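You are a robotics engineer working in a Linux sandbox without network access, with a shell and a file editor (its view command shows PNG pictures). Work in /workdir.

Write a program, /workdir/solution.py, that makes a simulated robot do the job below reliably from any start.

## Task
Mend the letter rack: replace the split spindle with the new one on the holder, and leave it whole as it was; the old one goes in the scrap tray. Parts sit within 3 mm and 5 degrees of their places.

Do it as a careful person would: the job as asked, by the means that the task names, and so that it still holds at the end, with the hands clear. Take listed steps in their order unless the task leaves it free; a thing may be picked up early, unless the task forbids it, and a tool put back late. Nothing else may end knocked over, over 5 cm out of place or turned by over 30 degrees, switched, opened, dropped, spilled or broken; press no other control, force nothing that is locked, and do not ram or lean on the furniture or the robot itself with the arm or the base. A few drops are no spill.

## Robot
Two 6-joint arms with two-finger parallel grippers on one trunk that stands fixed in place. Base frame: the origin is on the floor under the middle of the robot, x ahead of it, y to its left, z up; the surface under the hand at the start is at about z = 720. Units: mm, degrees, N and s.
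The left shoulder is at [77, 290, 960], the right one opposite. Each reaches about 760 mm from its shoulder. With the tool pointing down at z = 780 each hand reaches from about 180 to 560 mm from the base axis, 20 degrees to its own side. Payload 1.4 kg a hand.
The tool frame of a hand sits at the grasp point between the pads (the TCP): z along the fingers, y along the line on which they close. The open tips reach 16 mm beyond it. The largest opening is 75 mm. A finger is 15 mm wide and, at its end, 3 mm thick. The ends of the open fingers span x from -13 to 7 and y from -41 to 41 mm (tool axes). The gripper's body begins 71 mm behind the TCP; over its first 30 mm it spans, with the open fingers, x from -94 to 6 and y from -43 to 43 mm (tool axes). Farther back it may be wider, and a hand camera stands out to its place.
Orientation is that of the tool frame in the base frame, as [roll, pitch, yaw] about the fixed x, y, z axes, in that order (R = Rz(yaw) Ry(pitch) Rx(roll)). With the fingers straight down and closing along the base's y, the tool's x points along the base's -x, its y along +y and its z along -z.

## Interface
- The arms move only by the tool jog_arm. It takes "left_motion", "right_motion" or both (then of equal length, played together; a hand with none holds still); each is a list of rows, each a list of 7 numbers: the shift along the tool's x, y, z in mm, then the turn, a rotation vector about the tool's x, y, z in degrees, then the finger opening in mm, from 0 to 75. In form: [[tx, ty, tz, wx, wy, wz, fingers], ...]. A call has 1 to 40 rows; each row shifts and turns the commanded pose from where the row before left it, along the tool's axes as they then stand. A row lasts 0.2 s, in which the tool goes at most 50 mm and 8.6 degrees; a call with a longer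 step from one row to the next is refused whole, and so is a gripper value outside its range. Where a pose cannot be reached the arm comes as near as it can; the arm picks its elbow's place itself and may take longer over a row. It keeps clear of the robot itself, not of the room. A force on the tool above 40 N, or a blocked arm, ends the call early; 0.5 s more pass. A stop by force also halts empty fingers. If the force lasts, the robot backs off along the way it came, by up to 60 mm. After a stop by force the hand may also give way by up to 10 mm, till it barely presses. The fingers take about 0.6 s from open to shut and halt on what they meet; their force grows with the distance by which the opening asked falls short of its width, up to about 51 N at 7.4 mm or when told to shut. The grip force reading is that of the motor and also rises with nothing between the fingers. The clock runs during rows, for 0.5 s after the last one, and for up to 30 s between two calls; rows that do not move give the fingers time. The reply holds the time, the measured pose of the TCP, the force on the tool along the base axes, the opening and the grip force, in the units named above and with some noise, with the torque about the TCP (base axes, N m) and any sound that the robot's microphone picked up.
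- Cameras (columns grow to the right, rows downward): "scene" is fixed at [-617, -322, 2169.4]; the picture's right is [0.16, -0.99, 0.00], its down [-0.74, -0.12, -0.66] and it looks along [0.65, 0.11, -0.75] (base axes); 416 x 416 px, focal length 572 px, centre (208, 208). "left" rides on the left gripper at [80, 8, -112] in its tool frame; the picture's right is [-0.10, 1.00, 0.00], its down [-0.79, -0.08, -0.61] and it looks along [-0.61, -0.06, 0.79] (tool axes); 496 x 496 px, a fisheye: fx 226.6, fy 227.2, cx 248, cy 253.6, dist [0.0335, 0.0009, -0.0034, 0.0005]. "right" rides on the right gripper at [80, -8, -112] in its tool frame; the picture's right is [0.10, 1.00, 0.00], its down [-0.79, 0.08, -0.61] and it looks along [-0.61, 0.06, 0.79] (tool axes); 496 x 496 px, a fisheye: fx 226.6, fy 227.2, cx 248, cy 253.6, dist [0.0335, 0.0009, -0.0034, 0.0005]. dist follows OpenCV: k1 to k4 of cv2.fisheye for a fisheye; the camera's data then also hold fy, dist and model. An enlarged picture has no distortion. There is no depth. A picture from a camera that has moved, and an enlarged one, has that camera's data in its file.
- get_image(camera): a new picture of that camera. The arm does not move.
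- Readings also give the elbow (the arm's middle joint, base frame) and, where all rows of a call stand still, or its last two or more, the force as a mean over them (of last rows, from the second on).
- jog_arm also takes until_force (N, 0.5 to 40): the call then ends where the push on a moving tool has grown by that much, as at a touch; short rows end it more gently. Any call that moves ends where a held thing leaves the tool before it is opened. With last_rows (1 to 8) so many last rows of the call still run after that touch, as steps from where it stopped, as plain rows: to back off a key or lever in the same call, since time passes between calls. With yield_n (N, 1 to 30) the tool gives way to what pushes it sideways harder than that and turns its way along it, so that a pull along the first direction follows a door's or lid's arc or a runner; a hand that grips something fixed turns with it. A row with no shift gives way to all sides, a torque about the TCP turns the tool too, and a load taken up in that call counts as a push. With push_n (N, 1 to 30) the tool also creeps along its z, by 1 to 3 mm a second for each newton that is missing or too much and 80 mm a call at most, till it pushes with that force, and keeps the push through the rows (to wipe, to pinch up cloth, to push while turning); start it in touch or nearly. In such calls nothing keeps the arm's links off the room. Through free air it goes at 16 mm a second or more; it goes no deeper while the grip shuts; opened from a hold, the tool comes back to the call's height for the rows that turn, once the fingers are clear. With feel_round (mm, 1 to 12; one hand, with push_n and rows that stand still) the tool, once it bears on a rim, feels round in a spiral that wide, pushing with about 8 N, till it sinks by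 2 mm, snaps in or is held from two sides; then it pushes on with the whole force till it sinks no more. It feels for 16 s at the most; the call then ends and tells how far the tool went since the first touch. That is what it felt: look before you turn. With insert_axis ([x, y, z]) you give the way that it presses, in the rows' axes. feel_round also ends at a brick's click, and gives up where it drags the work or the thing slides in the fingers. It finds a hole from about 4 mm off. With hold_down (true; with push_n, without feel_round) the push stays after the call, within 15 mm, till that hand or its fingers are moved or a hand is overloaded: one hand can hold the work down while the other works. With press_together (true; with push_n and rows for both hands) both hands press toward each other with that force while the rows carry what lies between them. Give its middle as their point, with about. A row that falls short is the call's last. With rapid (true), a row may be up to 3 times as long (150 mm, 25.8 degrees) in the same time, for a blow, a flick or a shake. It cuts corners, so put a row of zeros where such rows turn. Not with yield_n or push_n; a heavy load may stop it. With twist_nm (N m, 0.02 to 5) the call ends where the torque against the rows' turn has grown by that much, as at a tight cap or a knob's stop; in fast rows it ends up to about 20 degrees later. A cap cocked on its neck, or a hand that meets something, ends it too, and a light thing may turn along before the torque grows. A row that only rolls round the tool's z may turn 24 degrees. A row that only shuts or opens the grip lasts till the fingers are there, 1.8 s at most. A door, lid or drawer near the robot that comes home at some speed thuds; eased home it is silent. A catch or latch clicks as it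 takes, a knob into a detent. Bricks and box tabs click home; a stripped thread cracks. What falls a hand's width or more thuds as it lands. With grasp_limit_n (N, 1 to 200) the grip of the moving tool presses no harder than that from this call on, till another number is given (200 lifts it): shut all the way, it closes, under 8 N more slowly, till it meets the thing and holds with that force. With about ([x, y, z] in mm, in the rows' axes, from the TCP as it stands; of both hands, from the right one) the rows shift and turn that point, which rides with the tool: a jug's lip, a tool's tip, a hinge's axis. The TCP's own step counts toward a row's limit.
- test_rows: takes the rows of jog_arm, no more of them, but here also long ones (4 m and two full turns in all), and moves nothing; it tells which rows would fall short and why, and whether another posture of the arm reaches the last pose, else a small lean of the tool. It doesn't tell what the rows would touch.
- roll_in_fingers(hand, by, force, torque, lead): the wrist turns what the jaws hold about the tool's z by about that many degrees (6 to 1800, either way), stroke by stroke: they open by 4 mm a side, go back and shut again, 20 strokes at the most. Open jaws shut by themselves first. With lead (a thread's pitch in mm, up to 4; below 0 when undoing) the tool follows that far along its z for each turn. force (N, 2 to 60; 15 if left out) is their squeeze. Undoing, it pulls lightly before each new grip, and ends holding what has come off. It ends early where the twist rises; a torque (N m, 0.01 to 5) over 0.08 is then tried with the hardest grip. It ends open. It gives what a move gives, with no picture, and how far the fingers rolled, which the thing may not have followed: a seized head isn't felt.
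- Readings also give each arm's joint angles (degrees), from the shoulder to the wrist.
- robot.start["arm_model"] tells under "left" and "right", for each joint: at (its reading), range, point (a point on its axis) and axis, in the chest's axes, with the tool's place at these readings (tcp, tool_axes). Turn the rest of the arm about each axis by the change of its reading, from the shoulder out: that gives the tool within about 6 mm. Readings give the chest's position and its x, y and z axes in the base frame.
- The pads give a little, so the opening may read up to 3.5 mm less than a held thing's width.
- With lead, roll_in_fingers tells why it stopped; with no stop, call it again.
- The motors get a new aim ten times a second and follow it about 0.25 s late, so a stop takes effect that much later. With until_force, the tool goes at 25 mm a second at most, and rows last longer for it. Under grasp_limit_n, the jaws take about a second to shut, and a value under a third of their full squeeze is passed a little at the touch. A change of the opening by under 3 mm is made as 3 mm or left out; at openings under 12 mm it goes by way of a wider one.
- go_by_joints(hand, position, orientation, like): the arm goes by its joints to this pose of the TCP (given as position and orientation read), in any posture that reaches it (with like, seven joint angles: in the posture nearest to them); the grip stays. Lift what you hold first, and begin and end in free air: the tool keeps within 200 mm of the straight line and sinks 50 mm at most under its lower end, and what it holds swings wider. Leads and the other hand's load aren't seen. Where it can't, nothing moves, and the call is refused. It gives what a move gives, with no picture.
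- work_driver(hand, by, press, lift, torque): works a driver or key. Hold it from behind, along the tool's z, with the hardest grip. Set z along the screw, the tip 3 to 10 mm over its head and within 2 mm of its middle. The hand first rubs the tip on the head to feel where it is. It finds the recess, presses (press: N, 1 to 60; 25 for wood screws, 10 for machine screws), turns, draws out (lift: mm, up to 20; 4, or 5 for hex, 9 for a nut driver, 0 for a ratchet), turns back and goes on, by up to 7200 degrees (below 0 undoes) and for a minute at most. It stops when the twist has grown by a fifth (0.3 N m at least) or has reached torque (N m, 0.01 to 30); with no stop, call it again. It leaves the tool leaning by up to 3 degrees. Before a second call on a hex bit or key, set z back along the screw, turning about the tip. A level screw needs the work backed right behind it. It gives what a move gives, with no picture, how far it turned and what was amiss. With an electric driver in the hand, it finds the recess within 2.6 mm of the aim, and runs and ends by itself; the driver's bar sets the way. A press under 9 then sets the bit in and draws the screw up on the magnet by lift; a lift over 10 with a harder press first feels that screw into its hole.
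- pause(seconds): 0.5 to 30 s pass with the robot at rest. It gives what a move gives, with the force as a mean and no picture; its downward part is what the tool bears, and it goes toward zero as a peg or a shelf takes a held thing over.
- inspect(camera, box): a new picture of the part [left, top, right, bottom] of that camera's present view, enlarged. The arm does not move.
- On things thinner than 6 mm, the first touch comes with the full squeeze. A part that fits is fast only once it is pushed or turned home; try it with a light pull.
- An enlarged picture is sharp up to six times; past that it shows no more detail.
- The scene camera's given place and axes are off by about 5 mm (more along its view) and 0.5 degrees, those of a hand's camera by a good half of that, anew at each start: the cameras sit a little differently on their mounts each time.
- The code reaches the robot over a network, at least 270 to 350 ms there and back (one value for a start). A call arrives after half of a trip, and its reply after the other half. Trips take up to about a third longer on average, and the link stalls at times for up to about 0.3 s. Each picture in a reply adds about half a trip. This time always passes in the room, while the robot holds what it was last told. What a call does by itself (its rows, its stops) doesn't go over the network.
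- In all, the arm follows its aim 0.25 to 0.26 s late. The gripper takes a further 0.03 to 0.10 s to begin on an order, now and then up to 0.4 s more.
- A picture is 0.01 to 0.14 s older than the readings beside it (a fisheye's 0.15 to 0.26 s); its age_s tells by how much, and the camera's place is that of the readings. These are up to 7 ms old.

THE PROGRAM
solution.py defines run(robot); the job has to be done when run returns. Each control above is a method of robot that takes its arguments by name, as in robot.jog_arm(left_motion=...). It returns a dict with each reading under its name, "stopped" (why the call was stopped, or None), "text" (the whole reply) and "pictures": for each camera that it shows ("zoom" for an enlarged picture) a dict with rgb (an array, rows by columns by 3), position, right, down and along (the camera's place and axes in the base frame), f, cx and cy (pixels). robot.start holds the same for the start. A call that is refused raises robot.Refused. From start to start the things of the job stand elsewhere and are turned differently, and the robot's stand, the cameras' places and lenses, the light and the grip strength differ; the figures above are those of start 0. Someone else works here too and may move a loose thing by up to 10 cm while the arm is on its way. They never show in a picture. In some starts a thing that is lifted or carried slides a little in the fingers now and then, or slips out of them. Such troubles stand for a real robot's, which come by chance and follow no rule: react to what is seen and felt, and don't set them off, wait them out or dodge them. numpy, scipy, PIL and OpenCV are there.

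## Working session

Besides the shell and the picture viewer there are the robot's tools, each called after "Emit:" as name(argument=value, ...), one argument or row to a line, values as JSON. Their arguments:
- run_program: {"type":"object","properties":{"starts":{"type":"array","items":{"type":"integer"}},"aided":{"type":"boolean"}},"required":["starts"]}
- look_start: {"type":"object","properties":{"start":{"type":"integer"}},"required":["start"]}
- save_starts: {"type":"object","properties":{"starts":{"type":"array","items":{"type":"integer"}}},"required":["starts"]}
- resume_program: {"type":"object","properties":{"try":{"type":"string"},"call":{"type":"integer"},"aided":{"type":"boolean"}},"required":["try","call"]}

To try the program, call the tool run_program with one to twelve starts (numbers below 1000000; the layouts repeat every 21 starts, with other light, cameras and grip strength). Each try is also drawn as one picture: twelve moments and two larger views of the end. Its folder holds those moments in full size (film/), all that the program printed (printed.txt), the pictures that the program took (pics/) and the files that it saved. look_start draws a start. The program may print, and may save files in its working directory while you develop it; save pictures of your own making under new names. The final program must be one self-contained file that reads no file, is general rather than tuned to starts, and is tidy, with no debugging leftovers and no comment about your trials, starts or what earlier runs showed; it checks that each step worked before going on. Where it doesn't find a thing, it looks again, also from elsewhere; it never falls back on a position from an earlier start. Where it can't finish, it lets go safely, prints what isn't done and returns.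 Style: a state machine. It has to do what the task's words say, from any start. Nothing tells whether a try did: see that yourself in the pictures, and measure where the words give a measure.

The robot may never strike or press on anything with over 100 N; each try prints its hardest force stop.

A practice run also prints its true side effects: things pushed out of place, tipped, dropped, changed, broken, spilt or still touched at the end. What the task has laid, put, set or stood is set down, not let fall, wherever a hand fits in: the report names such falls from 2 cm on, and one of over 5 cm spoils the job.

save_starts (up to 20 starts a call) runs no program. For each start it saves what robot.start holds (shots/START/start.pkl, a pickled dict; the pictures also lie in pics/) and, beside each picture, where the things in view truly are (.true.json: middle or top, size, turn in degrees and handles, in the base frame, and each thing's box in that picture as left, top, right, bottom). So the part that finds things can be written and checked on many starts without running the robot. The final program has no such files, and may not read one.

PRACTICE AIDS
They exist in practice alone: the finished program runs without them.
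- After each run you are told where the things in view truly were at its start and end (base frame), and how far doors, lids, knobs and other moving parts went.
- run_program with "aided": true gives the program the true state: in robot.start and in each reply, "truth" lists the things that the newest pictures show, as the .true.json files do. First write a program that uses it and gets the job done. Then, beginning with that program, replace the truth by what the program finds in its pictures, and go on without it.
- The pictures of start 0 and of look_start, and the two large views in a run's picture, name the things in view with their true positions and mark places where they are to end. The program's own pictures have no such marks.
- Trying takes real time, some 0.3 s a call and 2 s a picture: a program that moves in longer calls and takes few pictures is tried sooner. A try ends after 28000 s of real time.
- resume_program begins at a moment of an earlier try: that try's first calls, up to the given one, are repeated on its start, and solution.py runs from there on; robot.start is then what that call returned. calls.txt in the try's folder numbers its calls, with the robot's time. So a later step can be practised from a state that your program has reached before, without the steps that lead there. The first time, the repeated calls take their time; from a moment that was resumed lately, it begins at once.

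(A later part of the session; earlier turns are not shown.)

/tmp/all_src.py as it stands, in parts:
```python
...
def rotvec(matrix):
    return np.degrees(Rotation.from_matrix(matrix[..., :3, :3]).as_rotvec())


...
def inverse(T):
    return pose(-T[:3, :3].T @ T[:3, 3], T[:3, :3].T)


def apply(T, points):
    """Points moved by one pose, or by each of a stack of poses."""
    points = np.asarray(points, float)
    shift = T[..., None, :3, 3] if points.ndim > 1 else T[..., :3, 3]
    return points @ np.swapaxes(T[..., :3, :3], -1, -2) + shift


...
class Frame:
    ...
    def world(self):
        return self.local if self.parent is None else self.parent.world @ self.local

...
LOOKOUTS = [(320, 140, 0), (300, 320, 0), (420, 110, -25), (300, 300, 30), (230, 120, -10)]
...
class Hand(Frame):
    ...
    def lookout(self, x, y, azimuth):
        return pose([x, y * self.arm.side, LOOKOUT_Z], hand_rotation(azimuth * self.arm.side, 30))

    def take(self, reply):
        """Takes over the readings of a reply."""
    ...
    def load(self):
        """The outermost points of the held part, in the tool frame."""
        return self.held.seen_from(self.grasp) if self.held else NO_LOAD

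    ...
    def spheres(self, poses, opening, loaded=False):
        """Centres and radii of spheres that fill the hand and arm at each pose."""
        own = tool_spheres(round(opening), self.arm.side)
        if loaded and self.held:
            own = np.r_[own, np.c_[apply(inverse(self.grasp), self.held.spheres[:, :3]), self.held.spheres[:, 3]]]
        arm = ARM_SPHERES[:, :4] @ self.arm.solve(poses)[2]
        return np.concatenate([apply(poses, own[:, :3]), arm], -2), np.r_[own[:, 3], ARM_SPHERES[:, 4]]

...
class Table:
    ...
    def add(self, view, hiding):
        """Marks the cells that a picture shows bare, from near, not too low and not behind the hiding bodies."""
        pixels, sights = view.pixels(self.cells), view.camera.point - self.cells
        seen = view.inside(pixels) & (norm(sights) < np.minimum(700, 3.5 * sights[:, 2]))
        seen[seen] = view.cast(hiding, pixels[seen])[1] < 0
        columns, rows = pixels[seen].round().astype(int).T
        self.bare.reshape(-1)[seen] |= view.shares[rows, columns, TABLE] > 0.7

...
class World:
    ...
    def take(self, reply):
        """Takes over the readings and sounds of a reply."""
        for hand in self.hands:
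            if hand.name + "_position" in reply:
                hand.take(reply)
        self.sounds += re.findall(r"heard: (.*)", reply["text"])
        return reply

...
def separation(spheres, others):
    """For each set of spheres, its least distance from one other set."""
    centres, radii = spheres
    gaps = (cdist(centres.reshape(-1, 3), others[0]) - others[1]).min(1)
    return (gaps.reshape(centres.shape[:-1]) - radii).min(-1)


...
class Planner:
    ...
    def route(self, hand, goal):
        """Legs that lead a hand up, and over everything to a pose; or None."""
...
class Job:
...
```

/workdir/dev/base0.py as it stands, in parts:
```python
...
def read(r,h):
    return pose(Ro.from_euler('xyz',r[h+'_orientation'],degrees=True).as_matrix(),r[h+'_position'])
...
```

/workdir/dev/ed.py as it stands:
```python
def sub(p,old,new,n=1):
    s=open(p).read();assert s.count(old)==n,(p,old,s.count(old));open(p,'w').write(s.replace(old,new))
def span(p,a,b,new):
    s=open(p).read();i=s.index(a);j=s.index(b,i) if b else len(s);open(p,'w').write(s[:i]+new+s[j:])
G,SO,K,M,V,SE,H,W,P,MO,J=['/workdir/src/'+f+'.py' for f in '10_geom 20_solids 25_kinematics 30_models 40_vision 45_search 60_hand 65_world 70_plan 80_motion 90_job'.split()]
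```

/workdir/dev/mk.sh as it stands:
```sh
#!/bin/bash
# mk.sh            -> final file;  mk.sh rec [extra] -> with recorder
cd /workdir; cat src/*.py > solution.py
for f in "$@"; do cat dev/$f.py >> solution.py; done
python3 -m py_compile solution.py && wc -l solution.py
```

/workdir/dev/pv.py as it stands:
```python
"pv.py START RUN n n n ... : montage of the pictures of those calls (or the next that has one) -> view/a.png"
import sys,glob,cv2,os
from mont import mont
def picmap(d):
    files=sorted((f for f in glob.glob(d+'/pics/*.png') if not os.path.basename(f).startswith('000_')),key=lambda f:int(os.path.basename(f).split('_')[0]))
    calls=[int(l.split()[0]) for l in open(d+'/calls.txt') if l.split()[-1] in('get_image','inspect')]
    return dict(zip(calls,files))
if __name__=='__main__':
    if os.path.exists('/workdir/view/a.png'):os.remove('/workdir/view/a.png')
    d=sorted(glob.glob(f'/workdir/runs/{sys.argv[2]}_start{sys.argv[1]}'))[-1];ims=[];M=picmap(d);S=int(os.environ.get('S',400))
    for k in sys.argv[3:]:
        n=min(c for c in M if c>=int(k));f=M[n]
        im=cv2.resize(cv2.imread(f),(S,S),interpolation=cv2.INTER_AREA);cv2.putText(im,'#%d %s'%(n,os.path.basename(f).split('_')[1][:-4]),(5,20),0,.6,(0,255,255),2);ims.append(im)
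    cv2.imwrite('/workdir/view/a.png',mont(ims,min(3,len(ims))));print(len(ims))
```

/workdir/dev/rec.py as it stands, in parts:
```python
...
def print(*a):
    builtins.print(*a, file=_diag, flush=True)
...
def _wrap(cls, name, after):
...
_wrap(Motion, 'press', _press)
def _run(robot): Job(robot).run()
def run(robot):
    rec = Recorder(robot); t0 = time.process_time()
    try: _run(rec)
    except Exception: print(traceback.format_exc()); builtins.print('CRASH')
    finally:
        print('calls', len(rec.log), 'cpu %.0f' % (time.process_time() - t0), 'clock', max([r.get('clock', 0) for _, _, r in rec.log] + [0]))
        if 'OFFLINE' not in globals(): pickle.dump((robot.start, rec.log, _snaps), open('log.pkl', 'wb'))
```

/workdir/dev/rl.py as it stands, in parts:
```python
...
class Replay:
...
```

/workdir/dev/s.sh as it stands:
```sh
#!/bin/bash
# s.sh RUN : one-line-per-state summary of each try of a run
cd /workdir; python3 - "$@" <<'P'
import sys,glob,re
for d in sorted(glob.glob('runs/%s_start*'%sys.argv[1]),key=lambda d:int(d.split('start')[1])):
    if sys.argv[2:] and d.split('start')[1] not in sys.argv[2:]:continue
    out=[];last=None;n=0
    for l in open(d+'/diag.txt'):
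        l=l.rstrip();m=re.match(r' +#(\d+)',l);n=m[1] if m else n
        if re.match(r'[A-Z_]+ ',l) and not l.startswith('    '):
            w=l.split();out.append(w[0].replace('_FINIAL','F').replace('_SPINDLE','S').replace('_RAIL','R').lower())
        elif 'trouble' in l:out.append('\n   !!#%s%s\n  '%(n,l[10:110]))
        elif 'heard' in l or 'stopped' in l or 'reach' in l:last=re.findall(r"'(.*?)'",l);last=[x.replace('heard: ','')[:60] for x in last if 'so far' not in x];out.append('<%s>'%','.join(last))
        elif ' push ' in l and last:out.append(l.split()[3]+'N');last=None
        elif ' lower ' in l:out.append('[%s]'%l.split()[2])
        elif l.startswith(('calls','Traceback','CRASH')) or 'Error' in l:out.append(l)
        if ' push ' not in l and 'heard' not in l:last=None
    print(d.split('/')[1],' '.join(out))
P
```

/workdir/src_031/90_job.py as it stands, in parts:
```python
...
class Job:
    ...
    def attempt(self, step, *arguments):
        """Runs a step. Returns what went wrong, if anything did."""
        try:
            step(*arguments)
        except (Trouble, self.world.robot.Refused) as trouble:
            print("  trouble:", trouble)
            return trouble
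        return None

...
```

```bash
cd /workdir/dev; cat > e_1.py <<'EOF'
from ed import *
sub(J,'''        """Runs a step. Returns what went wrong, if anything did."""
        try:
            step(*arguments)
        except (Trouble, self.world.robot.Refused) as trouble:
''','''        """Runs a step. Returns what went wrong, if anything did: a Trouble, a refused call or a failed reckoning."""
        try:
            step(*arguments)
        except Exception as trouble:
''')
sub('/workdir/dev/rec.py','def _run(robot): Job(robot).run()','''def _attempt(j, step, *a):
    r = yield
    if r is not None and not isinstance(r, Trouble): print('CRASH', ''.join(traceback.format_exception(r)))
_wrap(Job, 'attempt', _attempt)
def _run(robot): Job(robot).run()''')
EOF
python3 e_1.py; rm e_1.py; cat > unused.py <<'EOF'
import ast,glob,re,collections
src=''.join(open(f).read() for f in sorted(glob.glob('/workdir/src/*.py')));t=ast.parse(src)
words=collections.Counter(re.findall(r'\w+',src));names=set()
for n in ast.walk(t):
    if isinstance(n,(ast.FunctionDef,ast.ClassDef)):names.add(n.name)
    if isinstance(n,ast.Name) and isinstance(n.ctx,ast.Store):names.add(n.id)
    if isinstance(n,ast.Attribute) and isinstance(n.ctx,ast.Store):names.add(n.attr)
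    if isinstance(n,ast.alias):names.add(n.name)
print([n for n in names if words[n]<2])
for f in ast.walk(t):
    if isinstance(f,ast.FunctionDef):
        st={n.id for n in ast.walk(f) if isinstance(n,ast.Name) and isinstance(n.ctx,ast.Store)}|{a.arg for a in f.args.args}
        ld={n.id for n in ast.walk(f) if isinstance(n,ast.Name) and isinstance(n.ctx,ast.Load)}
        u=st-ld-{'_','self','cls'}
        if u:print(f.name,u)
print([i+1 for i,l in enumerate(src.split('\n')) if len(l)>120])
EOF
python3 unused.py; cd ..; bash dev/mk.sh rec
```

```text
['fit_spindle', 'fit_rail', 'numpy', 'pull_finial', 'scrap', 'lift_rail', 'fit_finial', 'check']
[]
2350 solution.py
```

Emit:
run_program(
  starts=[99,100,101,102,103,104,105,106,107,108,109,110],
  aided=true,
)

```text
start 99: the program ran to its end; ended at 789 s after 500 calls; force stops 0; side effects: none; picture: runs/032_start99/film.png
truly, at the start (base frame, mm): letter rack middle [473.0, -68.0, 772.0], turned 149.0 degrees; spindle middle [519.0, -64.0, 768.0], turned 149.0 degrees; spindle middle [451.0, -281.0, 772.0], turned -113.0 degrees; spindle middle [456.0, -25.0, 768.0], turned 149.0 degrees; top rail middle [488.0, -44.0, 804.0], turned 149.0 degrees; ball finial middle [551.0, -83.0, 823.0], turned 149.0 degrees; ball finial middle [425.0, -6.0, 823.0], turned 149.0 degrees; split spindle middle [488.0, -44.0, 768.0], turned 149.0 degrees; tray top [629.0, 106.0, 724.0], turned -135.0 degrees; holder middle [451.0, -281.0, 731.0], turned -113.0 degrees; scrap tray middle [629.0, 106.0, 731.0], turned -135.0 degrees; letter rack leaflet middle [708.0, -282.0, 853.0], turned -137.0 degrees
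truly, at the end (base frame, mm): letter rack middle [472.0, -68.0, 772.0], turned 149.0 degrees; spindle middle [518.0, -64.0, 768.0], turned 149.0 degrees; spindle middle [487.0, -44.0, 768.0], turned -46.0 degrees; spindle middle [454.0, -25.0, 768.0], turned 147.0 degrees; top rail middle [486.0, -44.0, 804.0], turned 149.0 degrees; ball finial middle [549.0, -83.0, 823.0], turned 149.0 degrees; ball finial middle [423.0, -6.0, 823.0], turned -166.0 degrees; split spindle middle [640.0, 128.0, 731.0], turned 130.0 degrees; tray top [631.0, 107.0, 724.0], turned -135.0 degrees; holder middle [450.0, -281.0, 731.0], turned -113.0 degrees

start 100: the program ran to its end; ended at 1009 s after 605 calls; force stops 0; side effects: none; picture: runs/032_start100/film.png
truly, at the start (base frame, mm): letter rack middle [489.0, -120.0, 772.0], turned -89.0 degrees; spindle middle [461.0, -83.0, 768.0], turned -89.0 degrees; spindle middle [622.0, -127.0, 772.0], turned -130.0 degrees; spindle middle [462.0, -157.0, 768.0], turned -89.0 degrees; top rail middle [461.0, -120.0, 804.0], turned -89.0 degrees; ball finial middle [460.0, -46.0, 823.0], turned -89.0 degrees; ball finial middle [462.0, -194.0, 823.0], turned -89.0 degrees; split spindle middle [461.0, -120.0, 768.0], turned -89.0 degrees; tray top [558.0, 193.0, 724.0], turned -158.0 degrees; holder middle [622.0, -127.0, 731.0], turned -130.0 degrees; scrap tray middle [558.0, 193.0, 731.0], turned -158.0 degrees
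truly, at the end (base frame, mm): letter rack middle [493.0, -117.0, 772.0], turned -91.0 degrees; spindle middle [465.0, -80.0, 768.0], turned -103.0 degrees; spindle middle [465.0, -117.0, 768.0], turned 15.0 degrees; spindle middle [464.0, -154.0, 768.0], turned -91.0 degrees; top rail middle [465.0, -117.0, 804.0], turned -91.0 degrees; ball finial middle [466.0, -43.0, 823.0], turned 74.0 degrees; ball finial middle [463.0, -191.0, 823.0], turned -92.0 degrees; split spindle middle [573.0, 214.0, 731.0], turned -35.0 degrees; tray top [559.0, 194.0, 724.0], turned -158.0 degrees; scrap tray middle [559.0, 194.0, 731.0], turned -158.0 degrees

start 101: the program ran to its end; ended at 803 s after 495 calls; force stops 0; side effects: none; picture: runs/032_start101/film.png
truly, at the start (base frame, mm): letter rack middle [530.0, 127.0, 772.0], turned -121.0 degrees; spindle middle [525.0, 174.0, 768.0], turned -121.0 degrees; spindle middle [520.0, -218.0, 772.0], turned -169.0 degrees; spindle middle [487.0, 110.0, 768.0], turned -121.0 degrees; top rail middle [506.0, 142.0, 804.0], turned -121.0 degrees; ball finial middle [544.0, 205.0, 823.0], turned -121.0 degrees; ball finial middle [468.0, 78.0, 823.0], turned -121.0 degrees; split spindle middle [506.0, 142.0, 768.0], turned -121.0 degrees; tray top [624.0, -57.0, 724.0], turned 66.0 degrees; holder middle [520.0, -218.0, 731.0], turned -169.0 degrees; scrap tray middle [624.0, -57.0, 731.0], turned 66.0 degrees
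truly, at the end (base frame, mm): letter rack middle [526.0, 128.0, 772.0], turned -123.0 degrees; spindle middle [523.0, 174.0, 768.0], turned -123.0 degrees; spindle middle [503.0, 143.0, 768.0], turned -136.0 degrees; spindle middle [483.0, 112.0, 768.0], turned -107.0 degrees; top rail middle [503.0, 143.0, 804.0], turned -123.0 degrees; ball finial middle [543.0, 205.0, 823.0], turned -108.0 degrees; ball finial middle [463.0, 81.0, 823.0], turned -93.0 degrees; split spindle middle [620.0, -84.0, 731.0], turned -129.0 degrees; tray top [624.0, -57.0, 724.0], turned 66.0 degrees; holder middle [518.0, -219.0, 731.0], turned -169.0 degrees

start 102: the program ran to its end; ended at 754 s after 502 calls; force stops 0; side effects: none; picture: runs/032_start102/film.png
truly, at the start (base frame, mm): letter rack middle [506.0, 173.0, 772.0], turned -98.0 degrees; spindle middle [484.0, 213.0, 768.0], turned -98.0 degrees; spindle middle [649.0, -179.0, 772.0], turned -115.0 degrees; spindle middle [473.0, 140.0, 768.0], turned -98.0 degrees; top rail middle [479.0, 176.0, 804.0], turned -98.0 degrees; ball finial middle [489.0, 250.0, 823.0], turned -98.0 degrees; ball finial middle [468.0, 103.0, 823.0], turned -98.0 degrees; split spindle middle [478.0, 176.0, 768.0], turned -98.0 degrees; tray top [694.0, -27.0, 724.0], turned 51.0 degrees
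truly, at the end (base frame, mm): letter rack middle [500.0, 168.0, 772.0], turned -99.0 degrees; spindle middle [478.0, 208.0, 768.0], turned -97.0 degrees; spindle middle [472.0, 172.0, 768.0], turned -24.0 degrees; spindle middle [467.0, 135.0, 768.0], turned -23.0 degrees; top rail middle [473.0, 172.0, 804.0], turned -99.0 degrees; ball finial middle [484.0, 245.0, 823.0], turned -98.0 degrees; ball finial middle [461.0, 99.0, 823.0], turned -99.0 degrees; split spindle middle [676.0, -44.0, 731.0], turned -98.0 degrees; tray top [696.0, -28.0, 724.0], turned 51.0 degrees

start 103: the program ran to its end; ended at 829 s after 504 calls; force stops 0; side effects: none; picture: runs/032_start103/film.png
truly, at the start (base frame, mm): letter rack middle [438.0, 56.0, 772.0], turned 4.0 degrees; spindle middle [403.0, 25.0, 768.0], turned 4.0 degrees; spindle middle [577.0, -191.0, 772.0], turned -54.0 degrees; spindle middle [477.0, 30.0, 768.0], turned 4.0 degrees; top rail middle [440.0, 28.0, 804.0], turned 4.0 degrees; ball finial middle [366.0, 23.0, 823.0], turned 4.0 degrees; ball finial middle [514.0, 32.0, 823.0], turned 4.0 degrees; split spindle middle [440.0, 28.0, 768.0], turned 4.0 degrees; tray top [318.0, 205.0, 724.0], turned -45.0 degrees; scrap tray middle [318.0, 205.0, 731.0], turned -45.0 degrees; holder middle [577.0, -191.0, 731.0], turned -54.0 degrees
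truly, at the end (base frame, mm): letter rack middle [438.0, 57.0, 772.0], turned 3.0 degrees; spindle middle [402.0, 27.0, 768.0], turned 3.0 degrees; spindle middle [440.0, 29.0, 768.0], turned -43.0 degrees; spindle middle [476.0, 31.0, 768.0], turned 3.0 degrees; top rail middle [440.0, 29.0, 804.0], turned 3.0 degrees; ball finial middle [365.0, 25.0, 823.0], turned 3.0 degrees; ball finial middle [513.0, 32.0, 823.0], turned -133.0 degrees; split spindle middle [323.0, 181.0, 731.0], turned 7.0 degrees; tray top [320.0, 202.0, 724.0], turned -45.0 degrees; scrap tray middle [320.0, 202.0, 731.0], turned -45.0 degrees; holder middle [577.0, -191.0, 731.0], turned -54.0 degrees

start 104: the program ran to its end; ended at 24 s after 14 calls; force stops 0; side effects: none; picture: runs/032_start104/film.png
truly, at the start (base frame, mm): letter rack middle [506.0, 154.0, 772.0], turned -98.0 degrees; spindle middle [484.0, 194.0, 768.0], turned -98.0 degrees; spindle middle [619.0, -71.0, 772.0], turned -79.0 degrees; spindle middle [473.0, 121.0, 768.0], turned -98.0 degrees; top rail middle [478.0, 158.0, 804.0], turned -98.0 degrees; ball finial middle [489.0, 231.0, 823.0], turned -98.0 degrees; ball finial middle [468.0, 85.0, 823.0], turned -98.0 degrees; split spindle middle [478.0, 158.0, 768.0], turned -98.0 degrees; tray top [520.0, 370.0, 724.0], turned -90.0 degrees; scrap tray middle [520.0, 370.0, 731.0], turned -90.0 degrees; holder middle [619.0, -71.0, 731.0], turned -79.0 degrees
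truly, at the end (base frame, mm): letter rack middle [506.0, 154.0, 772.0], turned -98.0 degrees; spindle middle [484.0, 194.0, 768.0], turned -98.0 degrees; spindle middle [619.0, -71.0, 772.0], turned -79.0 degrees; spindle middle [473.0, 121.0, 768.0], turned -98.0 degrees; top rail middle [478.0, 158.0, 804.0], turned -98.0 degrees; ball finial middle [489.0, 231.0, 823.0], turned -98.0 degrees; ball finial middle [468.0, 85.0, 823.0], turned -98.0 degrees; split spindle middle [478.0, 158.0, 768.0], turned -98.0 degrees; tray top [520.0, 370.0, 724.0], turned -90.0 degrees; scrap tray middle [520.0, 370.0, 731.0], turned -90.0 degrees

start 105: the program ran to its end; ended at 782 s after 476 calls; force stops 0; side effects: none; picture: runs/032_start105/film.png
truly, at the start (base frame, mm): letter rack middle [334.0, -5.0, 772.0], turned -102.0 degrees; spindle middle [314.0, 37.0, 768.0], turned -102.0 degrees; spindle middle [369.0, -326.0, 772.0], turned -113.0 degrees; spindle middle [299.0, -36.0, 768.0], turned -102.0 degrees; top rail middle [306.0, 1.0, 804.0], turned -102.0 degrees; ball finial middle [321.0, 73.0, 823.0], turned -102.0 degrees; ball finial middle [291.0, -72.0, 823.0], turned -102.0 degrees; split spindle middle [306.0, 1.0, 768.0], turned -102.0 degrees; tray top [629.0, 106.0, 724.0], turned -135.0 degrees; holder middle [369.0, -326.0, 731.0], turned -113.0 degrees; scrap tray middle [629.0, 106.0, 731.0], turned -135.0 degrees; letter rack leaflet middle [587.0, -391.0, 853.0], turned -127.0 degrees
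truly, at the end (base frame, mm): letter rack middle [334.0, -5.0, 772.0], turned -102.0 degrees; spindle middle [314.0, 37.0, 768.0], turned -102.0 degrees; spindle middle [306.0, 1.0, 768.0], turned 138.0 degrees; spindle middle [299.0, -36.0, 768.0], turned -102.0 degrees; top rail middle [306.0, 1.0, 804.0], turned -102.0 degrees; ball finial middle [321.0, 73.0, 823.0], turned -102.0 degrees; ball finial middle [291.0, -72.0, 823.0], turned -87.0 degrees; split spindle middle [622.0, 113.0, 731.0], turned -48.0 degrees; tray top [630.0, 106.0, 724.0], turned -135.0 degrees; holder middle [368.0, -325.0, 731.0], turned -113.0 degrees; letter rack leaflet middle [587.0, -391.0, 853.0], turned -127.0 degrees

start 106: the program ran to its end; ended at 789 s after 499 calls; force stops 0; side effects: none; picture: runs/032_start106/film.png
truly, at the start (base frame, mm): letter rack middle [546.0, -193.0, 772.0], turned -161.0 degrees; spindle middle [572.0, -155.0, 768.0], turned -161.0 degrees; spindle middle [529.0, -335.0, 772.0], turned -103.0 degrees; spindle middle [502.0, -179.0, 768.0], turned -161.0 degrees; top rail middle [537.0, -167.0, 804.0], turned -161.0 degrees; ball finial middle [607.0, -143.0, 823.0], turned -161.0 degrees; ball finial middle [467.0, -191.0, 823.0], turned -161.0 degrees; split spindle middle [537.0, -167.0, 768.0], turned -161.0 degrees; tray top [471.0, 80.0, 724.0], turned -161.0 degrees; holder middle [529.0, -335.0, 731.0], turned -103.0 degrees; scrap tray middle [471.0, 80.0, 731.0], turned -161.0 degrees
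truly, at the end (base frame, mm): letter rack middle [546.0, -193.0, 772.0], turned -161.0 degrees; spindle middle [572.0, -155.0, 768.0], turned -161.0 degrees; spindle middle [537.0, -167.0, 768.0], turned -116.0 degrees; spindle middle [502.0, -179.0, 768.0], turned -161.0 degrees; top rail middle [537.0, -167.0, 804.0], turned -161.0 degrees; ball finial middle [607.0, -143.0, 823.0], turned 95.0 degrees; ball finial middle [467.0, -191.0, 823.0], turned -145.0 degrees; split spindle middle [472.0, 72.0, 731.0], turned 66.0 degrees; tray top [472.0, 81.0, 724.0], turned -160.0 degrees; holder middle [528.0, -335.0, 731.0], turned -103.0 degrees; scrap tray middle [472.0, 81.0, 731.0], turned -160.0 degrees

start 107: the program ran to its end; ended at 936 s after 581 calls; force stops 0; side effects: none; picture: runs/032_start107/film.png
truly, at the start (base frame, mm): letter rack middle [398.0, -11.0, 772.0], turned -47.0 degrees; spindle middle [353.0, -3.0, 768.0], turned -47.0 degrees; spindle middle [603.0, -70.0, 772.0], turned -6.0 degrees; spindle middle [403.0, -57.0, 768.0], turned -47.0 degrees; top rail middle [378.0, -30.0, 804.0], turned -47.0 degrees; ball finial middle [327.0, 24.0, 823.0], turned -47.0 degrees; ball finial middle [428.0, -84.0, 823.0], turned -47.0 degrees; split spindle middle [378.0, -30.0, 768.0], turned -47.0 degrees; tray top [520.0, 166.0, 724.0], turned -16.0 degrees; scrap tray middle [520.0, 166.0, 731.0], turned -16.0 degrees; letter rack leaflet middle [686.0, 292.0, 853.0], turned -44.0 degrees; holder middle [603.0, -70.0, 731.0], turned -6.0 degrees
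truly, at the end (base frame, mm): letter rack middle [397.0, -9.0, 772.0], turned -47.0 degrees; spindle middle [351.0, -1.0, 768.0], turned -47.0 degrees; spindle middle [377.0, -28.0, 768.0], turned -46.0 degrees; spindle middle [402.0, -55.0, 768.0], turned -47.0 degrees; top rail middle [377.0, -28.0, 804.0], turned -47.0 degrees; ball finial middle [326.0, 26.0, 823.0], turned -47.0 degrees; ball finial middle [427.0, -82.0, 823.0], turned -47.0 degrees; split spindle middle [547.0, 167.0, 731.0], turned -46.0 degrees; tray top [522.0, 167.0, 724.0], turned -16.0 degrees; scrap tray middle [522.0, 167.0, 731.0], turned -16.0 degrees

start 108: the program ran to its end; ended at 821 s after 515 calls; force stops 0; side effects: none; picture: runs/032_start108/film.png
truly, at the start (base frame, mm): letter rack middle [483.0, -5.0, 772.0], turned -78.0 degrees; spindle middle [448.0, 25.0, 768.0], turned -78.0 degrees; spindle middle [596.0, -152.0, 772.0], turned -25.0 degrees; spindle middle [464.0, -47.0, 768.0], turned -78.0 degrees; top rail middle [456.0, -11.0, 804.0], turned -78.0 degrees; ball finial middle [440.0, 61.0, 823.0], turned -78.0 degrees; ball finial middle [471.0, -84.0, 823.0], turned -78.0 degrees; split spindle middle [456.0, -11.0, 768.0], turned -78.0 degrees; tray top [389.0, 205.0, 724.0], turned -45.0 degrees; scrap tray middle [389.0, 205.0, 731.0], turned -45.0 degrees; holder middle [596.0, -152.0, 731.0], turned -25.0 degrees
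truly, at the end (base frame, mm): letter rack middle [483.0, -5.0, 772.0], turned -78.0 degrees; spindle middle [448.0, 26.0, 768.0], turned -78.0 degrees; spindle middle [455.0, -10.0, 768.0], turned -19.0 degrees; spindle middle [463.0, -47.0, 768.0], turned -78.0 degrees; top rail middle [456.0, -11.0, 804.0], turned -78.0 degrees; ball finial middle [440.0, 62.0, 823.0], turned -76.0 degrees; ball finial middle [470.0, -83.0, 823.0], turned -78.0 degrees; split spindle middle [402.0, 185.0, 731.0], turned 10.0 degrees; tray top [390.0, 203.0, 724.0], turned -45.0 degrees; scrap tray middle [390.0, 203.0, 731.0], turned -45.0 degrees

start 109: the program ran to its end; ended at 850 s after 502 calls; force stops 0; side effects: none; picture: runs/032_start109/film.png
truly, at the start (base frame, mm): letter rack middle [447.0, -96.0, 772.0], turned -48.0 degrees; spindle middle [402.0, -87.0, 768.0], turned -48.0 degrees; spindle middle [660.0, 28.0, 772.0], turned -18.0 degrees; spindle middle [451.0, -142.0, 768.0], turned -48.0 degrees; top rail middle [426.0, -114.0, 804.0], turned -48.0 degrees; ball finial middle [377.0, -60.0, 823.0], turned -48.0 degrees; ball finial middle [476.0, -169.0, 823.0], turned -48.0 degrees; split spindle middle [426.0, -114.0, 768.0], turned -48.0 degrees; tray top [348.0, 181.0, 724.0], turned -161.0 degrees; scrap tray middle [348.0, 181.0, 731.0], turned -161.0 degrees; holder middle [660.0, 28.0, 731.0], turned -18.0 degrees
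truly, at the end (base frame, mm): letter rack middle [446.0, -94.0, 772.0], turned -48.0 degrees; spindle middle [401.0, -85.0, 768.0], turned -47.0 degrees; spindle middle [426.0, -113.0, 768.0], turned -32.0 degrees; spindle middle [450.0, -140.0, 768.0], turned -48.0 degrees; top rail middle [425.0, -113.0, 804.0], turned -48.0 degrees; ball finial middle [376.0, -58.0, 823.0], turned -18.0 degrees; ball finial middle [475.0, -168.0, 823.0], turned -3.0 degrees; split spindle middle [333.0, 159.0, 731.0], turned 129.0 degrees; tray top [346.0, 180.0, 724.0], turned -161.0 degrees; scrap tray middle [346.0, 180.0, 731.0], turned -161.0 degrees

start 110: the program ran to its end; ended at 901 s after 564 calls; force stops 0; side effects: none; picture: runs/032_start110/film.png
truly, at the start (base frame, mm): letter rack middle [427.0, -49.0, 772.0], turned 148.0 degrees; spindle middle [473.0, -45.0, 768.0], turned 148.0 degrees; spindle middle [434.0, -308.0, 772.0], turned -144.0 degrees; spindle middle [410.0, -6.0, 768.0], turned 148.0 degrees; top rail middle [442.0, -25.0, 804.0], turned 148.0 degrees; ball finial middle [505.0, -64.0, 823.0], turned 148.0 degrees; ball finial middle [379.0, 13.0, 823.0], turned 148.0 degrees; split spindle middle [442.0, -25.0, 768.0], turned 148.0 degrees; tray top [629.0, 106.0, 724.0], turned -135.0 degrees; holder middle [434.0, -308.0, 731.0], turned -144.0 degrees; scrap tray middle [629.0, 106.0, 731.0], turned -135.0 degrees; letter rack leaflet middle [709.0, -170.0, 853.0], turned -133.0 degrees
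truly, at the end (base frame, mm): letter rack middle [428.0, -49.0, 772.0], turned 149.0 degrees; spindle middle [474.0, -45.0, 768.0], turned 147.0 degrees; spindle middle [442.0, -25.0, 768.0], turned -76.0 degrees; spindle middle [411.0, -5.0, 768.0], turned 149.0 degrees; top rail middle [442.0, -25.0, 804.0], turned 149.0 degrees; ball finial middle [505.0, -64.0, 823.0], turned -2.0 degrees; ball finial middle [379.0, 14.0, 823.0], turned -152.0 degrees; split spindle middle [638.0, 129.0, 731.0], turned 134.0 degrees; tray top [631.0, 107.0, 724.0], turned -135.0 degrees; holder middle [433.0, -309.0, 731.0], turned -144.0 degrees
```

```bash
cd /workdir; cat runs/032_start104/diag.txt | cut -c1-220 | head -60; cat runs/032_start104/calls.txt | cut -c1-200
```

```text
SURVEY 
    #1 ['left hand out of reach, approached as far as the arm can: row 8 (row 8: the arm would meet the other arm; short by 6.0 mm and 1.0 degrees)']
  trouble: a pose is out of reach
SURVEY 
    #5 ['left hand out of reach, approached as far as the arm can: row 1 (row 1: the arm would meet the other arm; short by 6.0 mm and 1.0 degrees)']
  trouble: a pose is out of reach
SURVEY 
    #9 ['left hand out of reach, approached as far as the arm can: row 1 (row 1: the arm would meet the other arm; short by 6.0 mm and 1.0 degrees)']
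  trouble: a pose is out of reach
    #13 travel l t30 az0 q6 -5 room22 [ 300.  320. 1060.] off [ 0.5 -2.9  2.6]
    #14 travel r t30 az0 q6 -5 room22 [ 300. -320. 1060.] off [ 1.   0.  -0.2]
Not done: PULL_FINIAL (finial), PULL_FINIAL (finial), LIFT_RAIL (rail), SCRAP (split spindle), FIT_SPINDLE (new spindle), FIT_RAIL (rail), FIT_FINIAL (finial), FIT_FINIAL (finial), CHECK
calls 14 cpu 0 clock 24.2
1 2.6 s jog_arm
2 4.5 s pause
3 5.7 s jog_arm
4 6.9 s jog_arm
5 8.0 s jog_arm
6 9.8 s pause
7 11.0 s jog_arm
8 12.2 s jog_arm
9 13.2 s jog_arm
10 15.1 s pause
11 16.3 s jog_arm
12 17.5 s jog_arm
13 20.1 s jog_arm
14 24.2 s jog_arm
```

```bash
cd /workdir; python3 dev/judge.py 032; bash dev/s.sh 032 99 100 101 102 103 105 106 107 108 109 110
```

```text
032_start99 worst 1.5 tilt 0 rail tilt 0 yaw 0.0 split [ 9. 21.  0.] OK
032_start100 worst 0.7 tilt 0 rail tilt 0 yaw 0.0 split [14. 20.  0.] OK
032_start101 worst 1.0 tilt 0 rail tilt 0 yaw 0.0 split [ -4. -27.   0.] OK
032_start102 worst 1.1 tilt 0 rail tilt 0 yaw 0.0 split [-20. -16.   0.] OK
032_start103 worst 0.8 tilt 0 rail tilt 0 yaw 0.0 split [  3. -21.   0.] OK
032_start104 worst 36.6 tilt 0 rail tilt 0 yaw 0.0 split [ -42. -212.   37.] FAILED
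032_start105 worst 0.8 tilt 0 rail tilt 0 yaw 0.0 split [-8.  7.  0.] OK
032_start106 worst 0.8 tilt 0 rail tilt 0 yaw 0.0 split [ 0. -9.  0.] OK
032_start107 worst 0.7 tilt 0 rail tilt 0 yaw 0.0 split [25.  0.  0.] OK
032_start108 worst 0.9 tilt 0 rail tilt 0 yaw 0.0 split [ 12. -18.   0.] OK
032_start109 worst 1.0 tilt 0 rail tilt 0 yaw 0.0 split [-13. -21.   0.] OK
032_start110 worst 1.5 tilt 0 rail tilt 0 yaw 0.0 split [ 7. 22.  0.] OK
032_start99 pullf [-0.5] <pop> 11N park [0.0] pullf [-1.5] <pop> 13N park [-1.7] liftr park [0.8] scrap [-2.8] fits [0.3] fitr [0.2] fitf [5.2] [-1.2] <snap> 10N fitf [6.0] [-1.3] <snap> 20N calls 500 cpu 116 clock 788.9
032_start100 pullf [-1.6] <pop> 13N park [-1.0] pullf [-0.8] <pop> 9N park [-1.1] liftr park [-1.0] scrap [-0.2] fits <thud,stopped in row 4 (right hand): the held thing left the tool;> 
   !!#307 the new spindle slipped out
   seek fits [-0.3] 
   !!#378 the new spindle cannot be brought to its place as it is held
   fits [-0.2] fitr [-0.4] fitf [0.6] <snap> 14N fitf [0.7] <snap> 10N calls 605 cpu 149 clock 1008.8
032_start101 pullf [-0.5] <pop> 9N park [-0.7] pullf [0.6] <pop> 13N park [-1.0] liftr park [-0.6] scrap [-1.8] fits [-1.1] fitr [0.3] fitf [1.0] <snap> 12N fitf [7.0] [0.9] <snap> 17N calls 495 cpu 125 clock 802.7
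032_start102 pullf [-0.6] <pop> 13N park [-0.4] pullf [-1.1] <pop> 7N park [0.2] liftr park [-0.1] scrap [-0.7] fits [8.1] [-1.7] fitr [-1.8] fitf [1.4] <snap> 12N fitf [-0.6] <snap> 10N calls 502 cpu 107 clock 754.0
032_start103 pullf [0.6] <pop> 11N park [-0.9] pullf [-0.7] <pop> 11N park [-2.2] liftr park [0.9] scrap [-2.8] fits [-1.3] fitr [-1.8] fitf [0.2] <snap> 17N fitf [6.8] [1.0] <snap> 17N calls 504 cpu 164 clock 828.4
032_start105 pullf [-0.0] <pop> 11N park [-0.4] pullf [-1.2] <pop> 7N park [-1.1] liftr park [0.1] scrap [-2.0] fits [-1.0] fitr [0.0] fitf [0.4] <snap> 20N fitf [0.7] <snap> 10N calls 476 cpu 123 clock 781.5
032_start106 pullf [-0.1] <pop> 15N park [-0.2] pullf [-1.0] <pop> 15N park [-0.2] liftr park [-0.3] scrap [-2.4] fits [-0.7] fitr [-0.2] fitf [1.7] <snap> 20N fitf [1.0] <snap> 22N calls 499 cpu 95 clock 789.3
032_start107 pullf [-0.5] <pop> 15N park [0.6] pullf [0.2] <pop> 9N park [-0.6] liftr park [0.4] scrap [-1.6] fits [-0.9] fitr 
   !!#331 the rail has moved
   fitr <stopped in row 6 (left hand): the held thing left the tool; > 
   !!#353 the rail slipped out
   seek fitr <stopped in row 4 (left hand): the held thing left the tool; > 
   !!#381 the rail slipped out
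   seek fitr [22.6] [22.9] [-0.4] fitf [1.2] <snap> 22N fitf [1.0] <snap> 17N calls 581 cpu 197 clock 935.8
032_start108 pullf [0.1] <pop> 13N park [0.4] pullf [0.5] <pop> 7N park [-1.7] liftr park [-1.2] scrap [-3.0] fits [-1.0] fitr [-1.4] fitf [1.1] <snap> 17N fitf [0.9] <snap> 10N calls 515 cpu 125 clock 821.1
032_start109 pullf [-0.6] <pop> 13N park [-0.1] pullf [-1.6] <pop> 11N park [-1.3] liftr park [-0.7] scrap [-2.4] fits [-0.9] fitr [20.6] [-0.1] fitf [0.4] <snap> 17N fitf [0.5] <snap> 14N calls 502 cpu 170 clock 849.7
032_start110 pullf [-0.5] <pop> 5N park [-2.0] pullf [-0.7] <pop> 7N park [-0.4] liftr park [-0.4] scrap [-4.2] fits [-1.1] fitr [17.6] [17.1] [0.2] fitf [9.6] [8.7] [1.5] <snap> 12N fitf [-0.6] <snap> 12N calls 564 cpu 153 clock 900.6
```

```bash
cd /workdir/dev; cat > t_104.py <<'EOF'
from rl import *
R=Replay(104,'032');W=R.W;P=Planner(W)
for h in W.hands:print(h.name,h.point,h.angles,h.gap,rotvec(h.world))
l,r=W.hands
legs=P.route(l,l.lookout(*LOOKOUTS[0]));path=np.concatenate(legs)
sp=l.spheres(path,l.gap,True);bs=r.spheres(r.world,r.gap,True)
print(separation(sp,bs)[::12])
W.take(R.L[0][2]);print(l.point,r.point)
a=l.spheres(l.world,l.gap);b=r.spheres(r.world,r.gap)
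D=cdist(a[0],b[0])-a[1][:,None]-b[1];i,j=np.unravel_index(D.argmin(),D.shape);print(D.min(),apply(inverse(l.world),a[0][i]),a[1][i],apply(inverse(r.world),b[0][j]),b[1][j])
print(R.L[0][2]['text'][:300])
import glob
for f in sorted(glob.glob('/workdir/runs/0[23]*_start*/log.pkl')):
    if int(f.split('/')[3][:3])<27:continue
    st=pickle.load(open(f,'rb'))[0];print(f.split('/')[3][4:],np.round(st['left_position']).astype(int),np.round(st['right_position']).astype(int),end='; ') if st['right_position'][1]>-100 or st['left_position'][1]<100 else 0
EOF
python3 t_104.py; grep -l "would meet" ../runs/0[23]*/diag.txt; grep -h "would meet" ../runs/0[23]*/diag.txt | cut -c1-200 | sort | uniq -c | head -20
```

```text
left [304.  253.5 984.4] [ 9.3  4.1 99.3 76.5 90.2  9.3] 75.0 [ -0.   179.8    0.31]
right [272.2  -8.5 962.9] [48.6 26.1 76.3 77.5 89.7 48.4] 75.0 [   0.31 -179.8    -0.47]
[120.9  120.9  120.9  120.9  120.9  120.83 120.83 120.83 120.83  96.8   67.68  40.65   7.92  -3.42  -3.42  -3.42  -3.42]
[ 319.9  147.6 1052.9] [272.1  -8.4 962.9]
3.776067884110077 [-52.07 -50.07 -44.  ] 12.196666666666665 [ -85.16   46.4  -166.25] 46.0
clock: 2.6
left_position: [319.9, 147.6, 1052.9]
left_orientation: [179.1, 27.9, 179.4]
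left_wrist_force: [0.6, 0.4, 0.0]
left_moment: [-0.03, 0.02, 0.01]
left_finger_gap: 75.0
left_finger_force: 0.0
left_joint angles: [35.0, -5.0, 0.0, 93.7, 68.2, 106.1, 31.3]
left_elbow: [58.0, 301.9, 1223.1]
left
start47 [266  59 965] [ 325 -224  996]; start48 [309 128 964] [264 -74 990]; start54 [295 158 993] [ 260  -82 1002]; start57 [266  61 965] [ 304 -140  964]; start58 [324  90 963] [ 336 -207  964]; start59 [330 219 993] [322 -91 963]; start60 [330 215 963] [269 -42 964]; start62 [ 274  191 1029] [272 -14 963]; start63 [269  52 965] [ 285 -175 1009]; start64 [273  23 964] [ 280 -278 1026]; start67 [ 262   80 1009] [ 289 -168 1025]; start68 [ 259   90 1010] [ 294 -159 1015]; start74 [ 264   72 1010] [ 241 -486 1006]; start77 [267  63 964] [ 369 -201  963]; start78 [ 267   63 1016] [ 363 -219  963]; start79 [266  61 965] [ 314 -239  964]; start80 [247 482 994] [322 -91 963]; start67 [ 262   80 1009] [ 289 -168 1025]; start68 [ 259   90 1010] [ 294 -159 1015]; start74 [ 264   72 1010] [ 241 -486 1006]; start83 [291 268 964] [272 -12 963]; start84 [268  58 964] [ 286 -172 1003]; start85 [271  40 964] [ 291 -266  964]; start86 [ 258   85 1019] [ 312 -117  964]; start87 [319  95 964] [ 311 -124  964]; start88 [ 256   94 1017] [ 281 -181 1027]; start89 [ 263   78 1015] [ 353 -240  963]; start67 [ 262   80 1009] [ 289 -168 1025]; start88 [ 256   94 1017] [ 281 -181 1027]; start91 [310 120 964] [320 -94 963]; start92 [313 113 965] [320 -99 963]; start93 [ 294  158 1023] [319 -97 963]; start97 [348 185 963] [ 318 -100  963]; start100 [268  61 964] [ 361 -261  964]; start101 [ 247  481 1022] [266 -63 964]; start102 [369 234 963] [270 -46 999]; start103 [ 283  176 1028] [ 258  -90 1000]; start104 [304 254 984] [272  -8 963]; start105 [323  89 963] [ 294 -158  995]; start106 [272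  37 965] [ 337 -338  964]; start110 [323  86 965] [ 334 -210  964]; ../runs/025_start33/diag.txt
../runs/029_start75/diag.txt
../runs/032_start104/diag.txt
      1     #1 ['left hand out of reach, approached as far as the arm can: row 8 (row 8: the arm would meet the other arm; short by 6.0 mm and 1.0 degrees)']
      1     #5 ['left hand out of reach, approached as far as the arm can: row 1 (row 1: the arm would meet the other arm; short by 6.0 mm and 1.0 degrees)']
      1     #56 ["left hand out of reach, approached as far as the arm can: row 7 (row 7: the arm would meet the robot's body; short by 11.0 mm and 2.0 degrees)", 'heard: pop']
      1     #595 ["left hand out of reach, approached as far as the arm can: row 13 (row 13: the arm would meet the robot's body; short by 6.0 mm and 2.0 degrees)"]
      1     #9 ['left hand out of reach, approached as far as the arm can: row 1 (row 1: the arm would meet the other arm; short by 6.0 mm and 1.0 degrees)']
```

```bash
cd /workdir; grep -n -A42 "#331 \|#33[0-2] look" runs/032_start107/diag.txt | cut -c1-210 | sed -n 1,50p
```

```text
122:    #331 look lz d[-0.9 -2.1 -1.1] e[ 0.  -0.7  0.6 -2.1 -0.8  2.7] rac0.4 tra0.4 new0.6 rai1.0(57) fin0.8(3) spi0.6 spi0.6
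123-  trouble: the rail has moved
124-FIT_RAIL rail
125-    transfer rail ('l t10 az-30 q6 -31 room28', 'grasp', array([-1.5,  0. , 19.4]), 10)
126-    #335 travel l t10 az-30 q6 -31 room41 [281. 313. 875.] off [ 2.3 -0.2 -0.8]
127-    #336 look l d[-0.1  0.8  1.4] e[ 0.  -0.9  0.4 -1.8 -0.5  2.6] rac0.6 tra0.8 new0.5 rai0.9 fin0.7 spl0.5 spi0.4 spi0.5
128-    #339 look lz d[ 0.7 -1.  -1.2] e[ 0.1 -0.6  0.5 -2.3 -0.8  2.6] rac0.5 new0.5 rai1.0 spi0.5
129-    #344 settle 5 [ 0.7  0.1 20.5] [-0.2  0.1 -0.1]
130-    #346 settle 1 [-0.4  0.3  0.3] [-0.2 -0.  -0.1]
131-    #350 lift None gap 19.4 2:1.5/0.3/-2 4:1.8/0.4/-3 8:0.9/0.3/-2
132-    #352 look lz d[-0.8  0.6 -0.4] e[-0.  -0.5  0.5 -2.2 -0.7  2.6] rac0.5 new0.3 rai0.9 fin0.5 spi0.5 held 331/381 grip [-1.3 -0.7  1.1] [-0.2 -0.4  0.1]
133-    #353 ['stopped in row 6 (left hand): the held thing left the tool; the commanded pose is now the measured one']
134-  trouble: the rail slipped out
135-SEEK rail
136-    #358 travel l t0 az0 q6 -1 room28 [320. 305. 908.] off [-0.3  0.7 -0.6]
137-    #359 look l d[0.3 1.1 1.4] e[-0.2 -0.7  0.4 -2.1 -0.6  2.5] rac0.7 hol0.7 tra0.5 new0.5 fin0.7 spl0.4 spi0.7 spi0.6
138-    #361 locate l rail ('0.97', 141, array([282.6, 315.2, 718.1]), -29, 0)
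139-    #361 recover rail (array([282.4, 315.2, 725.9]), 'in rack', array([-321.5,  162.5,    5.9]), 'lean 0', '', None) 5s
140-    #362 travel l t0 az0 q6 20 room28 [320. 328. 908.] off [0.8 0.1 0.7]
141-    #363 look l d[-1.3 -0.   1. ] e[-0.1 -1.   0.5 -1.8 -0.6  2.3] rac0.6 hol0.6 tra0.7 fin0.6 spl0.4
142-    #365 locate l rail ('0.80', 210, array([282.2, 316. , 719.3]), -29, 0)
143-    #365 recover rail (array([282.1, 316. , 725.9]), 'in rack', array([-322. ,  163.4,    5.9]), 'lean 0', '', None) 6s
144-FIT_RAIL rail
145-    transfer rail ('l t0 az0 q6 -30 room33', 'grasp', array([-18.6,   0. ,  18.5]), 0)
146-    #366 travel l t0 az0 q6 -30 room37 [266. 325. 875.] off [-0.5 -0.4  0.6]
147-    #368 look l d[0.4 0.3 0.6] e[-0.2 -1.1  0.4 -1.8 -0.5  2.3] rac0.6 tra0.8 rai0.9 fin0.8 spi0.5
148-    #371 look lz d[-0.6 -0.2 -2.3] e[-0.3 -0.5  0.5 -2.3 -0.7  2.4] rac0.7 new0.3 rai1.0 spi0.5 spi0.3
149-    #371 settle 0 [ 0.4 -0.2 21.4] [-0.2 -0.4  0.2]
150-    #374 settle 2 [ 0.4 -0.   0.4] [-0.2 -0.3 -0. ]
151-    #378 lift None gap 19.0 1:0.6/0.1/-1 4:1.3/0.2/-1 7:2.1/0.5/-2
152-    #380 look lz d[0.5 0.2 0.2] e[-0.4 -0.6  0.5 -2.3 -0.7  2.4] rac0.6 new0.4 rai0.9 spi0.5 spi0.4 held 247/271 grip [ 0.3 -0.   1.3] [-0.1 -0.2  0.2]
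153-    #381 ['stopped in row 4 (left hand): the held thing left the tool; the commanded pose is now the measured one']
154-  trouble: the rail slipped out
155-SEEK rail
156-    #386 travel l t0 az0 q6 -72 room28 [269. 277. 908.] off [-0.5  0.5 -2. ]
157-    #387 look l d[-0.5  0.3  1. ] e[-0.3 -0.8  0.5 -2.1 -0.6  2.4] rac0.7 hol0.7 tra0.6 fin0.8 spl0.4
158-    #389 locate l rail ('0.68', 159, array([280.8, 316.7, 717.7]), -29, 0)
159-    #389 recover rail (array([280.7, 317. , 725.9]), 'in rack', array([-324.3,  162.3,    5.9]), 'lean 0', '', None) 6s
160-    #390 travel l t0 az0 q6 -73 room29 [273. 278. 908.] off [-0.8  0.   0.3]
161-    #391 look l d[-0.6 -0.   1.1] e[-0.2 -1.1  0.4 -1.8 -0.5  2.3] rac0.7 hol0.7 tra0.7 fin0.8 spl0.5
162-    #393 locate l rail ('0.66', 156, array([280.8, 317.7, 719.2]), -29, 0)
163-    #393 recover rail (array([280.8, 317.8, 725.9]), 'in rack', array([-324.5,  163.1,    5.9]), 'lean 0', '', None) 6s
164-FIT_RAIL rail
```

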